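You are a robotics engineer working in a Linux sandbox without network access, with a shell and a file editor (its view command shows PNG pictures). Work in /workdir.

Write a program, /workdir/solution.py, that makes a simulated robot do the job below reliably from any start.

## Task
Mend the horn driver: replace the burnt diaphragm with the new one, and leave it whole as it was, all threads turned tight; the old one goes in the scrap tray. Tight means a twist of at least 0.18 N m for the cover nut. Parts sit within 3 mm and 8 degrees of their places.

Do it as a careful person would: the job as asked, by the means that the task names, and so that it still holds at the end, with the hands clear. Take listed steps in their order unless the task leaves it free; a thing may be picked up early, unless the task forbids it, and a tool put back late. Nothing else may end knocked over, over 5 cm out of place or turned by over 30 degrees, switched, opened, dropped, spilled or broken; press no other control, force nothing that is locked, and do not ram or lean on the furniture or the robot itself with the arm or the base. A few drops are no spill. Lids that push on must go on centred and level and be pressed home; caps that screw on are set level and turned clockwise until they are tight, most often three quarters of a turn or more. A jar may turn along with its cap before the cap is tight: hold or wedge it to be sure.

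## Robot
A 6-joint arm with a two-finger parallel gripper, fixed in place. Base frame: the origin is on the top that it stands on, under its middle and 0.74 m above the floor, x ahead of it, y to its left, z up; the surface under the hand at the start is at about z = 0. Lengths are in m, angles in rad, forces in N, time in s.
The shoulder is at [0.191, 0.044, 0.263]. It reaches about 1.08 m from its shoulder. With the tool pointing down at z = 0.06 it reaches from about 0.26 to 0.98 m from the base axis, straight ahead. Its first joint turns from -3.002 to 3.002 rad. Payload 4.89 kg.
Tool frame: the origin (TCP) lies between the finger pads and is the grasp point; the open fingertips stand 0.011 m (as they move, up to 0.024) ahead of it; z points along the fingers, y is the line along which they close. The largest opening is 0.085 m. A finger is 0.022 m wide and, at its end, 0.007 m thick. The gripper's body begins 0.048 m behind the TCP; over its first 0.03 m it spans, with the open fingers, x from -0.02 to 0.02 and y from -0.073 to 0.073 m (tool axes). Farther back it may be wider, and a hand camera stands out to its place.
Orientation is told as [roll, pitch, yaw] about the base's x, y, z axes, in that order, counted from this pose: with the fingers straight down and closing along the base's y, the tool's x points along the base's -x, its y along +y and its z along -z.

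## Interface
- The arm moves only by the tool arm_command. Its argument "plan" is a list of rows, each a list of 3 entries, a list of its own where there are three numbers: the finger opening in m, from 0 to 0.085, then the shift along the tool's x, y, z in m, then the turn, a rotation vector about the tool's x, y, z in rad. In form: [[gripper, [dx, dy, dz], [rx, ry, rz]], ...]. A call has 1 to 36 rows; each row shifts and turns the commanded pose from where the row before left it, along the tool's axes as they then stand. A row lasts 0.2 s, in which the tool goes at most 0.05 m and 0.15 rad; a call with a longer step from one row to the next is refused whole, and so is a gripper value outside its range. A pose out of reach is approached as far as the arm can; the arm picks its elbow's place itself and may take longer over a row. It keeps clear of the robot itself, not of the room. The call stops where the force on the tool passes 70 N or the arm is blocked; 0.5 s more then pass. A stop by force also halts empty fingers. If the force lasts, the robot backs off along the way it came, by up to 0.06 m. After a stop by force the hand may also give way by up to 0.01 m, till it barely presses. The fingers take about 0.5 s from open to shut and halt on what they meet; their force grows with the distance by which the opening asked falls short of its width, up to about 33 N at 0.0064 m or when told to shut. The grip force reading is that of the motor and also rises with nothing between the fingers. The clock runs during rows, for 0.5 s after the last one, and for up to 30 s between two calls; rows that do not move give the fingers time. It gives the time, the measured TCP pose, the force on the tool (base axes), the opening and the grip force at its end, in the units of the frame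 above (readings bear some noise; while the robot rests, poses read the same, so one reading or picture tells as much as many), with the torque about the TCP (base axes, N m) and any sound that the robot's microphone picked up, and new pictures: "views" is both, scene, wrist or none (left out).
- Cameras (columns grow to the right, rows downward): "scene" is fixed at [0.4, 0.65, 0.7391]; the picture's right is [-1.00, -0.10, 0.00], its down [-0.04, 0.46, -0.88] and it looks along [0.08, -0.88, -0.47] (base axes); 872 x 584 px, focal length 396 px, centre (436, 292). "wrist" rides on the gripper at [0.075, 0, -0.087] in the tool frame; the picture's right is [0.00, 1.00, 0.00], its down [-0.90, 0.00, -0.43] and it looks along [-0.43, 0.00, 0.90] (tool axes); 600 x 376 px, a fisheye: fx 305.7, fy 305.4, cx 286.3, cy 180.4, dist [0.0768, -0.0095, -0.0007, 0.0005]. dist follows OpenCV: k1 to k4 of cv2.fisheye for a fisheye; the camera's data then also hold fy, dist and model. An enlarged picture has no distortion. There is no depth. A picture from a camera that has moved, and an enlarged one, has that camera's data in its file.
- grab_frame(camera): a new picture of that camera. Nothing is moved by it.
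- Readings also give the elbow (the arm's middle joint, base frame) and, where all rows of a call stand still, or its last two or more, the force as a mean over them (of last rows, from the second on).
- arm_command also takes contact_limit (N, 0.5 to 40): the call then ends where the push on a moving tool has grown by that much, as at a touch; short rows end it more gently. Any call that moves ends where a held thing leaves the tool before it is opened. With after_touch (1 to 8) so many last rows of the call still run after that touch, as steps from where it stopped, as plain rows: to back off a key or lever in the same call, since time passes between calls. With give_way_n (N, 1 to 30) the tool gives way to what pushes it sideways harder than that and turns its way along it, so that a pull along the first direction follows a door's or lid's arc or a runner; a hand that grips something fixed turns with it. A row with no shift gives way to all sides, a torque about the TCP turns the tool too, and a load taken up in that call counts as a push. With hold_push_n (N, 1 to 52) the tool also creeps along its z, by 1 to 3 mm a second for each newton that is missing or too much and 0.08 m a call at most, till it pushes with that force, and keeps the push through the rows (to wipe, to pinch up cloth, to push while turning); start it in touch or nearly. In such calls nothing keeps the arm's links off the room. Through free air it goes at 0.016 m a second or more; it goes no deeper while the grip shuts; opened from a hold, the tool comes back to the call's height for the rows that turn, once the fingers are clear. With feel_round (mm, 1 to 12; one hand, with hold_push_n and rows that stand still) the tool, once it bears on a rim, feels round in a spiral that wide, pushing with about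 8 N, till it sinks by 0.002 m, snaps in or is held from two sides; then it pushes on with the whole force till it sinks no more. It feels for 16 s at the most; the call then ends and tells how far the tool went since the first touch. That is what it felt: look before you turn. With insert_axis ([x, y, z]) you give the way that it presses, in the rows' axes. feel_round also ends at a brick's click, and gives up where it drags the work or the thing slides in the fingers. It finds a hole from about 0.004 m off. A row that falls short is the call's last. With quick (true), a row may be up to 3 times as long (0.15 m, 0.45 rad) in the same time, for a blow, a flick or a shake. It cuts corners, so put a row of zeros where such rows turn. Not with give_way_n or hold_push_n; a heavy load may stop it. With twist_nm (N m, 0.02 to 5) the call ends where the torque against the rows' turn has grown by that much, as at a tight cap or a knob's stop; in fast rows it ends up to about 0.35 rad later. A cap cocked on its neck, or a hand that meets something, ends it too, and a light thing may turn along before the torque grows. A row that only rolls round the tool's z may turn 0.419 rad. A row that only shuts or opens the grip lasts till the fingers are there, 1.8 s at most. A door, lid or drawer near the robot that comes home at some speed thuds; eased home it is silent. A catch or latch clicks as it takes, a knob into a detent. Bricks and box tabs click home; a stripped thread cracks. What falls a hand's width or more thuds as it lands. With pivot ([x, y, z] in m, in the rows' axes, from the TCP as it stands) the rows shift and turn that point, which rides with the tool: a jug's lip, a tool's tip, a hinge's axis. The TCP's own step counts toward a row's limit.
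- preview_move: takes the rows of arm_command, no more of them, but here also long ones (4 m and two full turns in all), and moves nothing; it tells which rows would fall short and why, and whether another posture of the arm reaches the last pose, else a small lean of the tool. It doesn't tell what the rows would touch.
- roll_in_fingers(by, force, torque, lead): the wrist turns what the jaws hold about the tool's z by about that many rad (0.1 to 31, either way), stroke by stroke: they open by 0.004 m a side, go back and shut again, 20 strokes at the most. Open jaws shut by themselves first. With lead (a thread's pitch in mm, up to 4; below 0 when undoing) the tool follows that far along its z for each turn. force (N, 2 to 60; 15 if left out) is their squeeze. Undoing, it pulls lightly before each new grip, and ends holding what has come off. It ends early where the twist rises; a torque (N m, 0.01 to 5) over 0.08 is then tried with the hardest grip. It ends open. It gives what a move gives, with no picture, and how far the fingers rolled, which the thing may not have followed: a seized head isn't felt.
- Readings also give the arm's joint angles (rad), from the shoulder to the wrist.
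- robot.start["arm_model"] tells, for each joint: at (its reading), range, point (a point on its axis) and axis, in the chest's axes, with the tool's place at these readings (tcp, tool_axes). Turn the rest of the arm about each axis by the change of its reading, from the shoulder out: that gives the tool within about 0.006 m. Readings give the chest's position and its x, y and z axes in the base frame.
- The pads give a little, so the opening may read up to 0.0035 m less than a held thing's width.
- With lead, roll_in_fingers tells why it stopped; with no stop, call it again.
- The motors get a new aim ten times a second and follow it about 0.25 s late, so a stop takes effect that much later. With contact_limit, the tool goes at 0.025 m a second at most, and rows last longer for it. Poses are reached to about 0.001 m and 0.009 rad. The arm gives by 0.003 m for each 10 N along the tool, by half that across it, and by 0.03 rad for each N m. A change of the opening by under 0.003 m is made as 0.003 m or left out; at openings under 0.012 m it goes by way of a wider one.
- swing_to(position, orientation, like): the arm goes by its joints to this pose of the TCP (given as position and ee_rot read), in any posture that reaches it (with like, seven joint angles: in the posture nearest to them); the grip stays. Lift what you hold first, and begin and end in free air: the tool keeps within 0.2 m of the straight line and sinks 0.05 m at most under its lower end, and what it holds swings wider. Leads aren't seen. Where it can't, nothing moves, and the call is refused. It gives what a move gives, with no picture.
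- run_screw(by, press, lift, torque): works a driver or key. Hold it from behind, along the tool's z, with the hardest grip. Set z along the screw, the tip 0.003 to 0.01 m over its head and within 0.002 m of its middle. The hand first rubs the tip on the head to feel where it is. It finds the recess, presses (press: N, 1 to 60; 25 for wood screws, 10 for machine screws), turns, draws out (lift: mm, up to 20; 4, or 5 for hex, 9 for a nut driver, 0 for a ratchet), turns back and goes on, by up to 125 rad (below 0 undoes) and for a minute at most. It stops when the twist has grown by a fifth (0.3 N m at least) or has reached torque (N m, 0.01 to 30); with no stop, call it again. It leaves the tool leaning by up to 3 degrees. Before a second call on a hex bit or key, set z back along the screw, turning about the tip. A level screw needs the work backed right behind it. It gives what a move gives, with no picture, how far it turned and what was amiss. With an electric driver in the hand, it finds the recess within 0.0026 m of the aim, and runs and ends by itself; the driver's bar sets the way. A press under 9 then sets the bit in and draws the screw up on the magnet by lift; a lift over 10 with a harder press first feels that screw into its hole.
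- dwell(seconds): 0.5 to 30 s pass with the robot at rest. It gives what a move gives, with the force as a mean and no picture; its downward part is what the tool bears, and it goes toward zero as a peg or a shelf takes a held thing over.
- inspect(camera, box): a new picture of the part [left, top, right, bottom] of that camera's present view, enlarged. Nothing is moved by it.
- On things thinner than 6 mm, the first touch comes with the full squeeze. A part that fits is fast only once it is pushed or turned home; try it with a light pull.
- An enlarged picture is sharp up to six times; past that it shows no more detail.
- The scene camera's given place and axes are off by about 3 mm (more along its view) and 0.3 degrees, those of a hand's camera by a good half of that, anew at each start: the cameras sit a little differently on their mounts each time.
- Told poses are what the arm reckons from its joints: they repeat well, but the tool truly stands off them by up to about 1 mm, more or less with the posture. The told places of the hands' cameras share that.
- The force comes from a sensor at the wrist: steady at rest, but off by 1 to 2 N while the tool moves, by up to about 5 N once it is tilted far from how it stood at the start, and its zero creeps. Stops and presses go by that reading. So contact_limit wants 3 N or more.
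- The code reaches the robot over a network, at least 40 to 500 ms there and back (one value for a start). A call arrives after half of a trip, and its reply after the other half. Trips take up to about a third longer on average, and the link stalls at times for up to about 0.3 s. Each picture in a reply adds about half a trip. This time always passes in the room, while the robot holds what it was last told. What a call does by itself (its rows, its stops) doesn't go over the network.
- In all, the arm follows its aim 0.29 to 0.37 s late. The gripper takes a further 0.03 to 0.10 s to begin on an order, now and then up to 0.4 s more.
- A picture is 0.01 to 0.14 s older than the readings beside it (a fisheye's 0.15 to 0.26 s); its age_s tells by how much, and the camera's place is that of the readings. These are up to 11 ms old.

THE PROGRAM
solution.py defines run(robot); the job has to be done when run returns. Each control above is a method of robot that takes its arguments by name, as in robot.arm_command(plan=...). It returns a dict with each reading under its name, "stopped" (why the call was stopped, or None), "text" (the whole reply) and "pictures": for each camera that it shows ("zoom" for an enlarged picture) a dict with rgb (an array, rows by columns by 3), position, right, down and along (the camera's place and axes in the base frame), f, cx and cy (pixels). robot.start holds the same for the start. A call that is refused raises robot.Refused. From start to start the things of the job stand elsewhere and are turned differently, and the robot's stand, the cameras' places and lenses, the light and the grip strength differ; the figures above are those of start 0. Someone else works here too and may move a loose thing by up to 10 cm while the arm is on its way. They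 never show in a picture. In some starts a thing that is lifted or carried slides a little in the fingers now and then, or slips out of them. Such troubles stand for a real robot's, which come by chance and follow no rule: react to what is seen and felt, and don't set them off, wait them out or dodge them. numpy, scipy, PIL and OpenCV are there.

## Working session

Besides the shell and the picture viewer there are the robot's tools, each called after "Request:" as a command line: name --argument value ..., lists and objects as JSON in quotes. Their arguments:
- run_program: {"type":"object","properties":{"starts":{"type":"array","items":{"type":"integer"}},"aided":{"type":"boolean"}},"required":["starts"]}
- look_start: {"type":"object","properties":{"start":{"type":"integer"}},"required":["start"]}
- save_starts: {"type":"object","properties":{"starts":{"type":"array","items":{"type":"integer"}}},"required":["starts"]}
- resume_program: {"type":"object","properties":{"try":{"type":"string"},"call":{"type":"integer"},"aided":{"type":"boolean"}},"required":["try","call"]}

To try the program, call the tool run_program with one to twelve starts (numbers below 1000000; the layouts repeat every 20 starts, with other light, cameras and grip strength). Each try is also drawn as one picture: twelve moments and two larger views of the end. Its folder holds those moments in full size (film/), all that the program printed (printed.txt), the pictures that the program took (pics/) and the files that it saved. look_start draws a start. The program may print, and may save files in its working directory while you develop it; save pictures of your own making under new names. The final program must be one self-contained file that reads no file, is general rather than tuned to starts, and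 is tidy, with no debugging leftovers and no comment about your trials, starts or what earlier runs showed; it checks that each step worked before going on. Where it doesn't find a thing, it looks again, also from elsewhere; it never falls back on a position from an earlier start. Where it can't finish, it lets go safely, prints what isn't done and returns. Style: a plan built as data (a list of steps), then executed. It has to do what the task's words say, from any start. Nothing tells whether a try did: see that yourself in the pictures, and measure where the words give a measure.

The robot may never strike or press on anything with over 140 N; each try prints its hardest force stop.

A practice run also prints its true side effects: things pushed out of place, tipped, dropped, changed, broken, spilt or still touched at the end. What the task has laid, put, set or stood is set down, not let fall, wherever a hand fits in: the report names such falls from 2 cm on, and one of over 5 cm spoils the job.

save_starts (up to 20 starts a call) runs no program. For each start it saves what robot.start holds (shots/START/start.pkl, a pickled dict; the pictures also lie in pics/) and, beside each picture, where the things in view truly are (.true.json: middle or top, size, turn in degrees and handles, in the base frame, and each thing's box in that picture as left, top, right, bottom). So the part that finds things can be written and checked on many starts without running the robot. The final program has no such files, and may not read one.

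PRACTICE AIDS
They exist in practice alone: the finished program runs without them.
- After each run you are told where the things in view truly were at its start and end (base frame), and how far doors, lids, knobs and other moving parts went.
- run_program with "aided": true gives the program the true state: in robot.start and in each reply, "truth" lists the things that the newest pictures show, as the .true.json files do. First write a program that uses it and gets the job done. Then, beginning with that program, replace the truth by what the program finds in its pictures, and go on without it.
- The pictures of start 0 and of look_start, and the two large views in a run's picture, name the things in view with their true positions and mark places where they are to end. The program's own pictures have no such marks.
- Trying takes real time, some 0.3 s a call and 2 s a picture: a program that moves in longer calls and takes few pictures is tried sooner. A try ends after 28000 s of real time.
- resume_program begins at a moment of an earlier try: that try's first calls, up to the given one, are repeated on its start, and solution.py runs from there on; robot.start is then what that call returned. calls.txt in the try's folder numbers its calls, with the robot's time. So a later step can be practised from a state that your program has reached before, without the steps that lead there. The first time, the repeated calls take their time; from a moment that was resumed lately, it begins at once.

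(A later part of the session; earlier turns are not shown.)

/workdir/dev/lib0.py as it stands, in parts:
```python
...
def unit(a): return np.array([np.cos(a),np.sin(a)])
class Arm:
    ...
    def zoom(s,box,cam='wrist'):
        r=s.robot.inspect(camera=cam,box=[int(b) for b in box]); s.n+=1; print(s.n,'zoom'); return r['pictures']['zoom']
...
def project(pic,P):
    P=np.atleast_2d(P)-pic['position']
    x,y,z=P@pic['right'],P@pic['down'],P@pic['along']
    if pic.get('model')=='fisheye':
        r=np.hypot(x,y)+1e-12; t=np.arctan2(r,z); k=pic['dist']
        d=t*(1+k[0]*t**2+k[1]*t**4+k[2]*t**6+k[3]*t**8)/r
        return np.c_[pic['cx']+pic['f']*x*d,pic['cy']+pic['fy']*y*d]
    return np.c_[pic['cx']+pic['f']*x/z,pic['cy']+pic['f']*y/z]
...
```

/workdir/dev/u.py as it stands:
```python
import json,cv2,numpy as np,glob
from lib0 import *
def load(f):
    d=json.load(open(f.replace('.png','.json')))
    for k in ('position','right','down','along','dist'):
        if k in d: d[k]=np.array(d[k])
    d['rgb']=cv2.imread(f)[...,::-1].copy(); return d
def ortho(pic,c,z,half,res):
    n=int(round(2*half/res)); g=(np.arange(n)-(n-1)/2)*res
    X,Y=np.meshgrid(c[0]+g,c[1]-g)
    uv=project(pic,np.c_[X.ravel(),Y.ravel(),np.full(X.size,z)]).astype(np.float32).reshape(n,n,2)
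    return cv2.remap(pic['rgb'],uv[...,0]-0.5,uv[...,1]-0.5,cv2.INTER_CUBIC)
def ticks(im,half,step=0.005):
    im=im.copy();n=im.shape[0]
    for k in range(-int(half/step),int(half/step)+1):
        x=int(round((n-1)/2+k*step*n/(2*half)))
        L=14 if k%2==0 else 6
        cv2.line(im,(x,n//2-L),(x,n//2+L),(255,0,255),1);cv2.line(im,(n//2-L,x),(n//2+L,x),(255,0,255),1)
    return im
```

View /tmp/g.png

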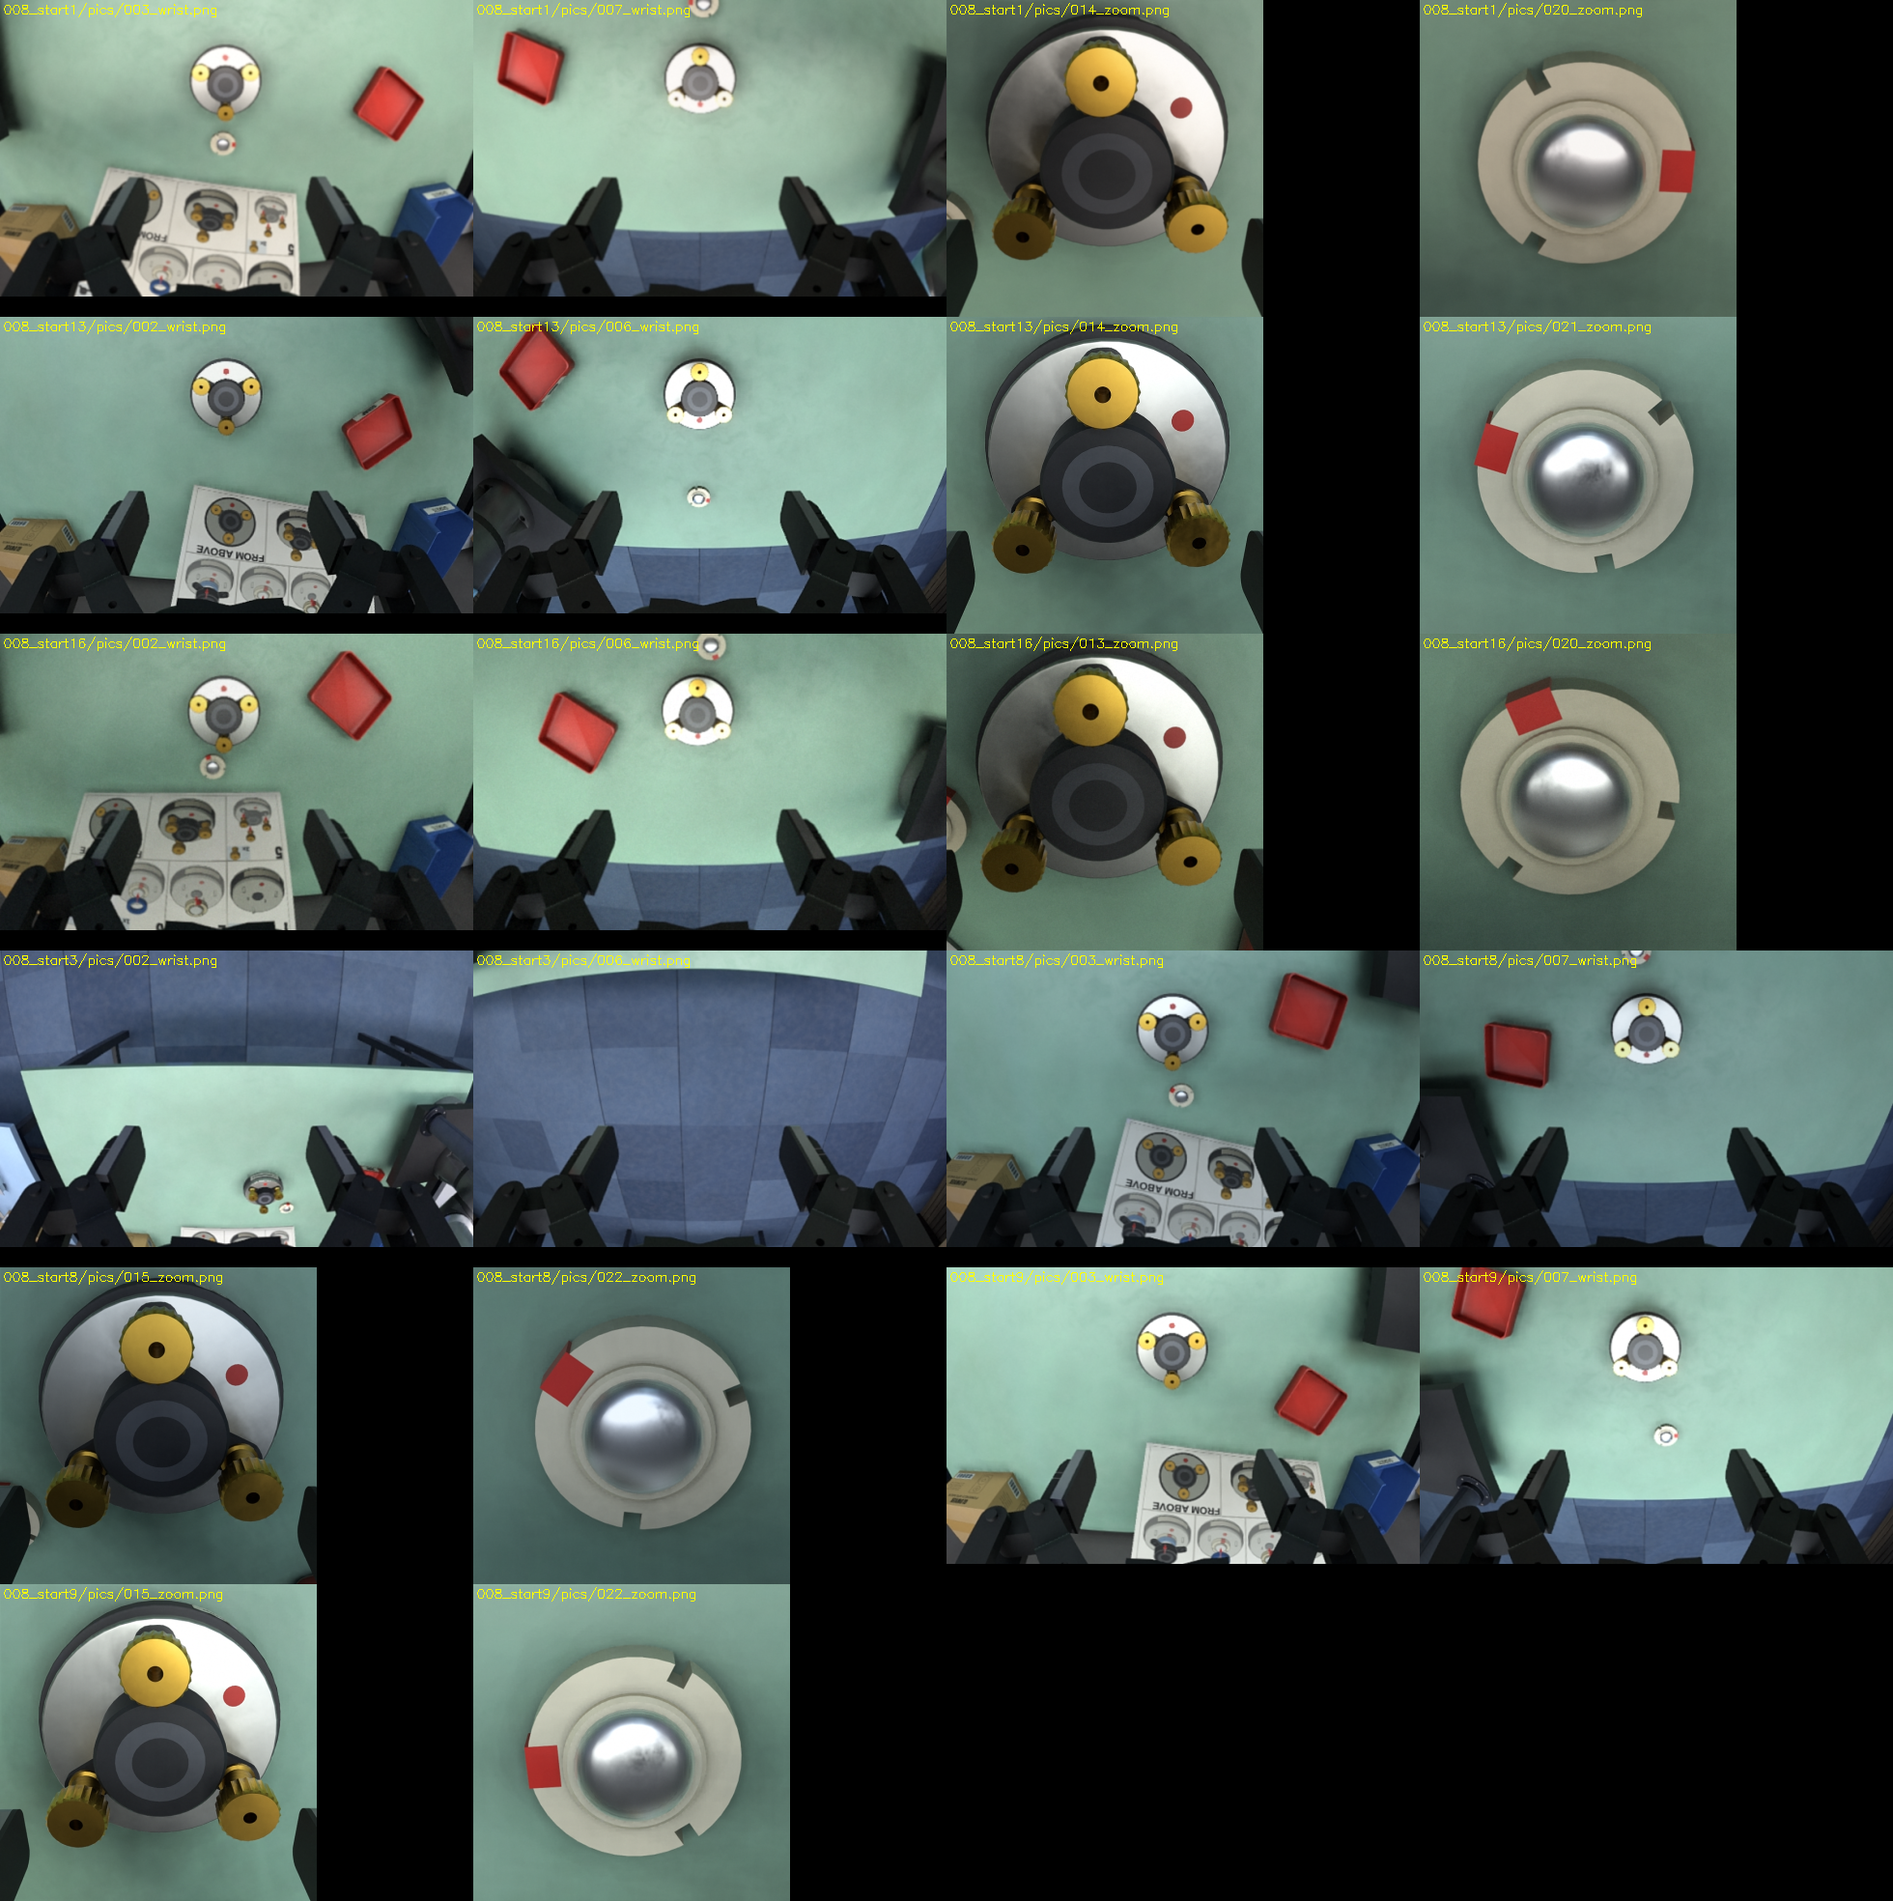

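View /tmp/g.png

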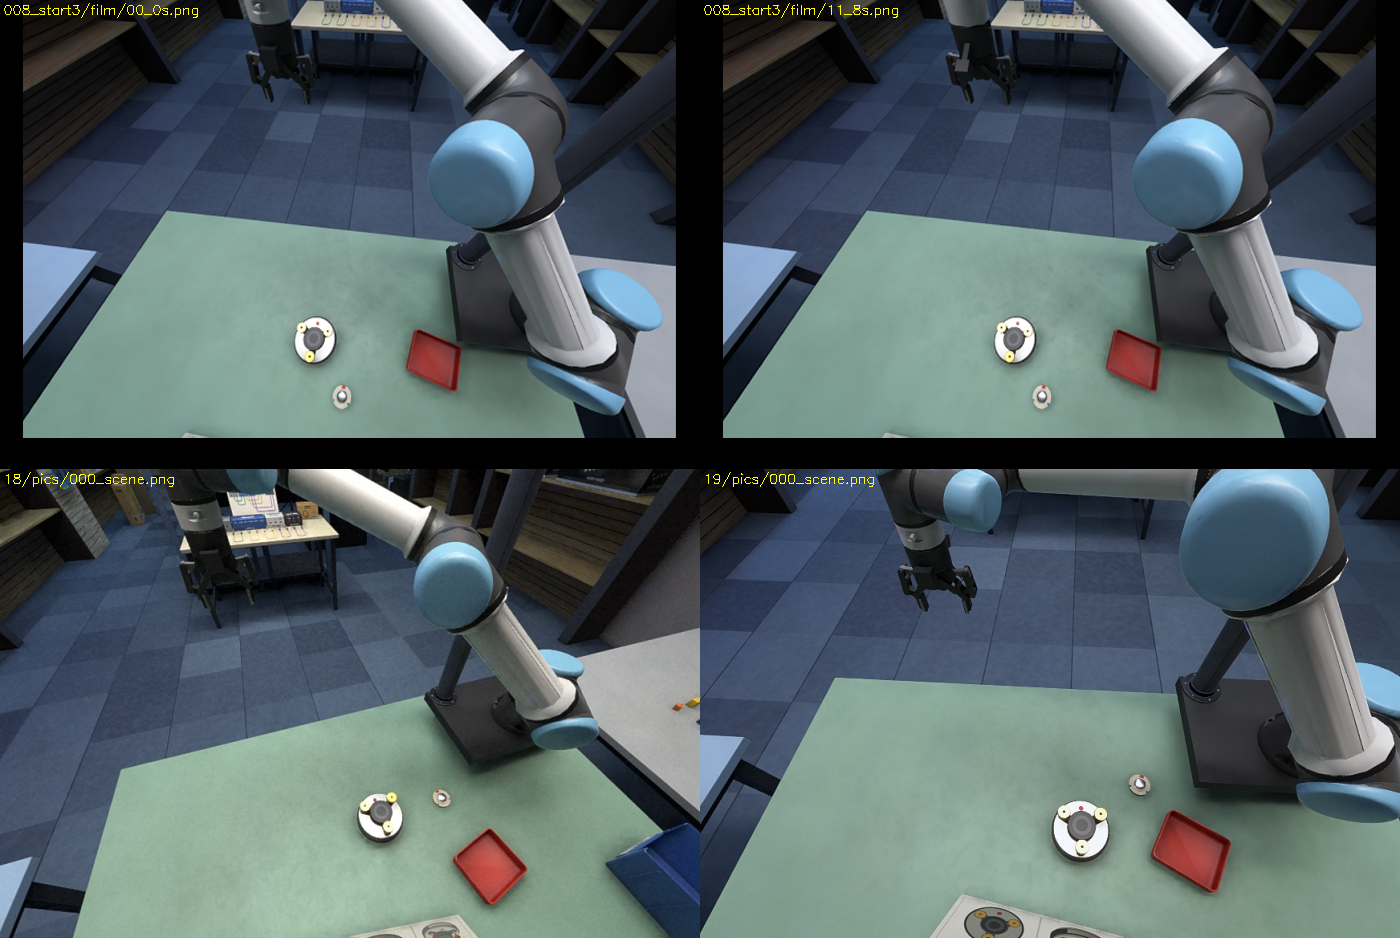

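```bash
cd /workdir/dev; cat > m1.py <<'E'
from u import *
from scipy.optimize import least_squares
def cam(pic,m):
    A=np.array([pic['right'],pic['down'],pic['along']]); U,_,V=np.linalg.svd(A); A=U@V
    q=dict(pic); q['position']=pic['position']+A.T@m[:3]; B=Rot.from_rotvec(m[3:]).as_matrix()@A
    q['right'],q['down'],q['along']=B; return q
def circ(c,r,z,n=90,a0=0,a1=2*np.pi):
    a=np.linspace(a0,a1,n,endpoint=False); e=np.c_[np.cos(a),np.sin(a),0*a]
    return np.array([c[0],c[1],z])+r*e,e
def edges(pic,P,e,w):
    if 'f32' not in pic: pic['f32']=cv2.GaussianBlur(pic['rgb'].astype(np.float32),(0,0),1.0)
    u=project(pic,P); t=project(pic,P+np.cross([0,0,1],e)*1e-4)-u; s=np.linalg.norm(t,axis=1).mean()/1e-4
    n=np.c_[t[:,1],-t[:,0]]; n/=np.linalg.norm(n,axis=1)[:,None]
    k=np.arange(-w*s-1,w*s+1.01,0.5); q=(u[:,None]+k[None,:,None]*n[:,None]-0.5).astype(np.float32)
    pr=cv2.remap(pic['f32'],q[...,0],q[...,1],cv2.INTER_LINEAR,borderMode=cv2.BORDER_REPLICATE)
    g=np.linalg.norm(pr[:,2:]-pr[:,:-2],axis=2); k=k[1:-1]; i=g.argmax(1); ok=(i>0)&(i<len(k)-1)&(g.max(1)>2); i=i.clip(1,len(k)-2); j=np.arange(len(i))
    d=0.5*(g[j,i-1]-g[j,i+1])/(g[j,i-1]-2*g[j,i]+g[j,i+1]-1e-9)
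    return u+(k[i]+0.5*d.clip(-1,1))[:,None]*n,n,ok,s
def solve(obs,par,free,ws=(0.0025,0.0015,0.0008,0.0005,0.0004)):
    # obs: list of (pic, fn(par)->(c,r,z))
    names=list(free)
    for w in ws:
        M=lambda p:np.array([p['m%d'%i] for i in range(6)])
        data=[]
        for pic,fn in obs:
            q=cam(pic,M(par)); P,e=circ(*fn(par)); data.append(edges(q,P,e,w)); pic['f32']=q['f32']
        def res(x):
            p=dict(par); p.update(zip(names,x)); out=[]
            for (pic,fn),(u,n,ok,s) in zip(obs,data):
                out.append((((project(cam(pic,M(p)),circ(*fn(p))[0])-u)*n).sum(1)/s*1000)*ok)
            return np.concatenate(out+[M(p)*100*0.3])
        r=least_squares(res,[par[n] for n in names],loss='cauchy',f_scale=w*150,x_scale=1e-3); par.update(zip(names,r.x))
    e=r.fun[:-6].reshape(len(obs),-1); ok=np.array([d[2] for d in data])
    return par,np.round(((abs(e)<0.12)&ok).mean(1),2)
if __name__=='__main__':
  for run,c,Y in (('006_start4',(.24,-.6),0),('008_start1',(.6,-.14),-90),('008_start8',(.24,-.55),0),('008_start9',(.19,-.55),0),('008_start13',(.488,-.148),45),('008_start16',(.14,.6),0)):
    fs=sorted(glob.glob(f'../runs/{run}/pics/*zoom.png')); fs=fs[:3] if '006' in run else fs[1:4]
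    par=dict(x=c[0],y=c[1],Y=np.radians(Y),rs=.042,rh=.00265,rd=.0045,dd=.04,zd=.04,rp=.055,zp=.04,g1=.0115,g2=.0188,zg=.064,rc=.0275,zc=.064,zn=.076,rn=.0125,**{'m%d'%i:0. for i in range(6)})
    C=lambda p:np.array([p['x'],p['y']])
    obs=[]
    for f in fs:
        pic=load(f)
        for k in range(3): obs.append((pic,lambda p,k=k:(C(p)+p['rs']*unit(p['Y']+k*2*np.pi/3),p['rh'],p['zn'])))
        obs+=[(pic,lambda p:(C(p)-p['dd']*unit(p['Y']),p['rd'],p['zd'])),(pic,lambda p:(C(p),p['g1'],p['zg'])),(pic,lambda p:(C(p),p['g2'],p['zg']))]
    ms=['m%d'%i for i in range(6)]
    par,q=solve(obs,par,['x','y','Y']+ms)
    for f in fs:
        pic=load(f); obs+=[(pic,lambda p:(C(p),p['rp'],p['zp'])),(pic,lambda p:(C(p),p['rc'],p['zc'])),(pic,lambda p:(C(p)+p['rs']*unit(p['Y']),p['rn'],p['zn']))]
    par,q=solve(obs,par,[k for k in par if k not in('zn',)],(0.0008,0.0005,0.0004,0.0003))
    print(run,' '.join(f'{k}={v*1000:.2f}' for k,v in par.items())); print(q[:6],q[-9:])
E
python3 m1.py
```

```text
006_start4 x=239.56 y=-600.10 Y=275.94 rs=42.12 rh=2.78 rd=4.95 dd=40.02 zd=39.26 rp=57.68 zp=40.07 g1=11.96 g2=20.41 zg=64.06 rc=28.55 zc=62.16 zn=76.00 rn=12.05 m0=-19.85 m1=3.89 m2=-0.74 m3=-8.26 m4=-117.16 m5=247.04
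[1.   1.   0.17 0.61 0.99 0.1 ] [0.1  0.36 0.82 0.12 0.6  0.89 0.09 0.69 0.73]
008_start1 x=599.67 y=-140.47 Y=-1565.38 rs=41.89 rh=2.72 rd=4.91 dd=39.79 zd=40.64 rp=55.02 zp=40.12 g1=11.90 g2=18.92 zg=64.46 rc=27.12 zc=65.01 zn=76.00 rn=12.02 m0=-1.15 m1=-1.15 m2=-0.93 m3=3.85 m4=0.03 m5=-0.75
[1.   0.91 1.   0.8  0.99 1.  ] [0.6  0.51 0.91 0.22 0.28 0.78 0.37 0.46 0.58]
008_start8 x=240.65 y=-549.69 Y=236.60 rs=41.89 rh=2.80 rd=4.96 dd=39.88 zd=40.39 rp=56.32 zp=38.70 g1=11.90 g2=18.91 zg=64.36 rc=28.38 zc=62.57 zn=76.00 rn=11.99 m0=-19.70 m1=1.87 m2=1.76 m3=0.63 m4=-106.23 m5=214.74
[1.   1.   1.   0.81 1.   0.99] [0.19 0.62 0.5  0.2  0.61 0.9  0.34 0.64 0.62]
008_start9 x=190.15 y=-550.09 Y=-0.03 rs=42.02 rh=2.81 rd=4.99 dd=39.99 zd=40.16 rp=55.31 zp=39.59 g1=11.94 g2=18.97 zg=64.29 rc=27.19 zc=64.86 zn=76.00 rn=12.04 m0=-1.16 m1=-3.13 m2=-2.09 m3=1.54 m4=-1.67 m5=-0.62
[0.94 1.   1.   0.81 0.99 1.  ] [0.54 0.46 0.61 0.34 0.28 0.88 0.24 0.46 0.79]
008_start13 x=488.24 y=-148.05 Y=1368.24 rs=42.48 rh=2.87 rd=6.13 dd=41.02 zd=39.67 rp=62.55 zp=39.95 g1=-113.91 g2=-97.35 zg=31.20 rc=30.72 zc=64.68 zn=76.00 rn=13.48 m0=-42.44 m1=12.63 m2=3.53 m3=2.46 m4=-250.94 m5=525.84
[1.   1.   1.   0.09 0.   0.  ] [0.08 0.07 0.16 0.08 0.07 0.13 0.09 0.12 0.1 ]
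008_start16 x=141.34 y=599.90 Y=0.18 rs=41.91 rh=2.76 rd=4.94 dd=39.93 zd=40.04 rp=55.23 zp=39.32 g1=11.90 g2=18.92 zg=64.29 rc=27.11 zc=64.82 zn=76.00 rn=12.00 m0=1.73 m1=0.77 m2=2.28 m3=0.98 m4=-0.53 m5=-1.93
[1.   0.99 1.   0.84 0.92 0.93] [0.64 0.48 0.97 0.49 0.31 0.76 0.39 0.47 0.44]
```

```bash
cd /workdir/dev; python3 - <<'E'
from m1 import *
def polar(pic,c,z,r0,r1,res=0.00004,n=900):
    a=np.linspace(0,2*np.pi,n); r=np.arange(r0,r1,res); A,R=np.meshgrid(a,r)
    uv=project(pic,np.c_[(c[0]+R*np.cos(A)).ravel(),(c[1]+R*np.sin(A)).ravel(),np.full(A.size,z)]).astype(np.float32).reshape(*A.shape,2)
    im=cv2.remap(pic['rgb'],uv[...,0]-.5,uv[...,1]-.5,cv2.INTER_CUBIC)
    for mm in range(int(np.ceil(r0*1000)),int(r1*1000)+1):
        y=int((mm/1000-r0)/res)
        for x in range(0,n,150): cv2.line(im,(x,y),(x+8,y),(255,0,255),1)
        if mm%2==0: cv2.putText(im,str(mm),(10,y+4),0,.35,(255,0,255),1)
    return im
P=lambda n:load(f'../runs/006_start4/pics/{n}_zoom.png')
m9=np.array([-1.16,-3.13,-2.09,1.54,-1.67,-.62])*1e-3
fs=sorted(glob.glob('../runs/008_start9/pics/*zoom.png'))
A=[polar(cam(load(fs[i]),m9),(.19015,-.55009),.04,.052,.062) for i in (2,3)]
B=[polar(cam(load(fs[i]),m9),(.19015,-.55009),.064,.024,.031) for i in (2,3)]
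C=[ortho(P('157'),(.24+.042*np.cos(a),-.6+.042*np.sin(a)),.055,.009,.00006) for a in (0,2.094,-2.094)]+[ortho(P('096'),(.24+.042*np.cos(a),-.6+.042*np.sin(a)),.055,.009,.00006) for a in (0,2.094,-2.094)]
D=[ticks(ortho(P('163'),(.212,-.817),.01,.03,.0001),.03),ticks(ortho(P('112'),(.241,-.736),.005,.06,.0002),.06),ticks(ortho(P('092'),(.121,-.681),.031,.02,.04/600),.02)]
cv2.imwrite('/tmp/g.png',np.vstack([np.hstack(x) for x in (A,B,C,D)])[...,::-1])
E
```

```text
(no output)
```

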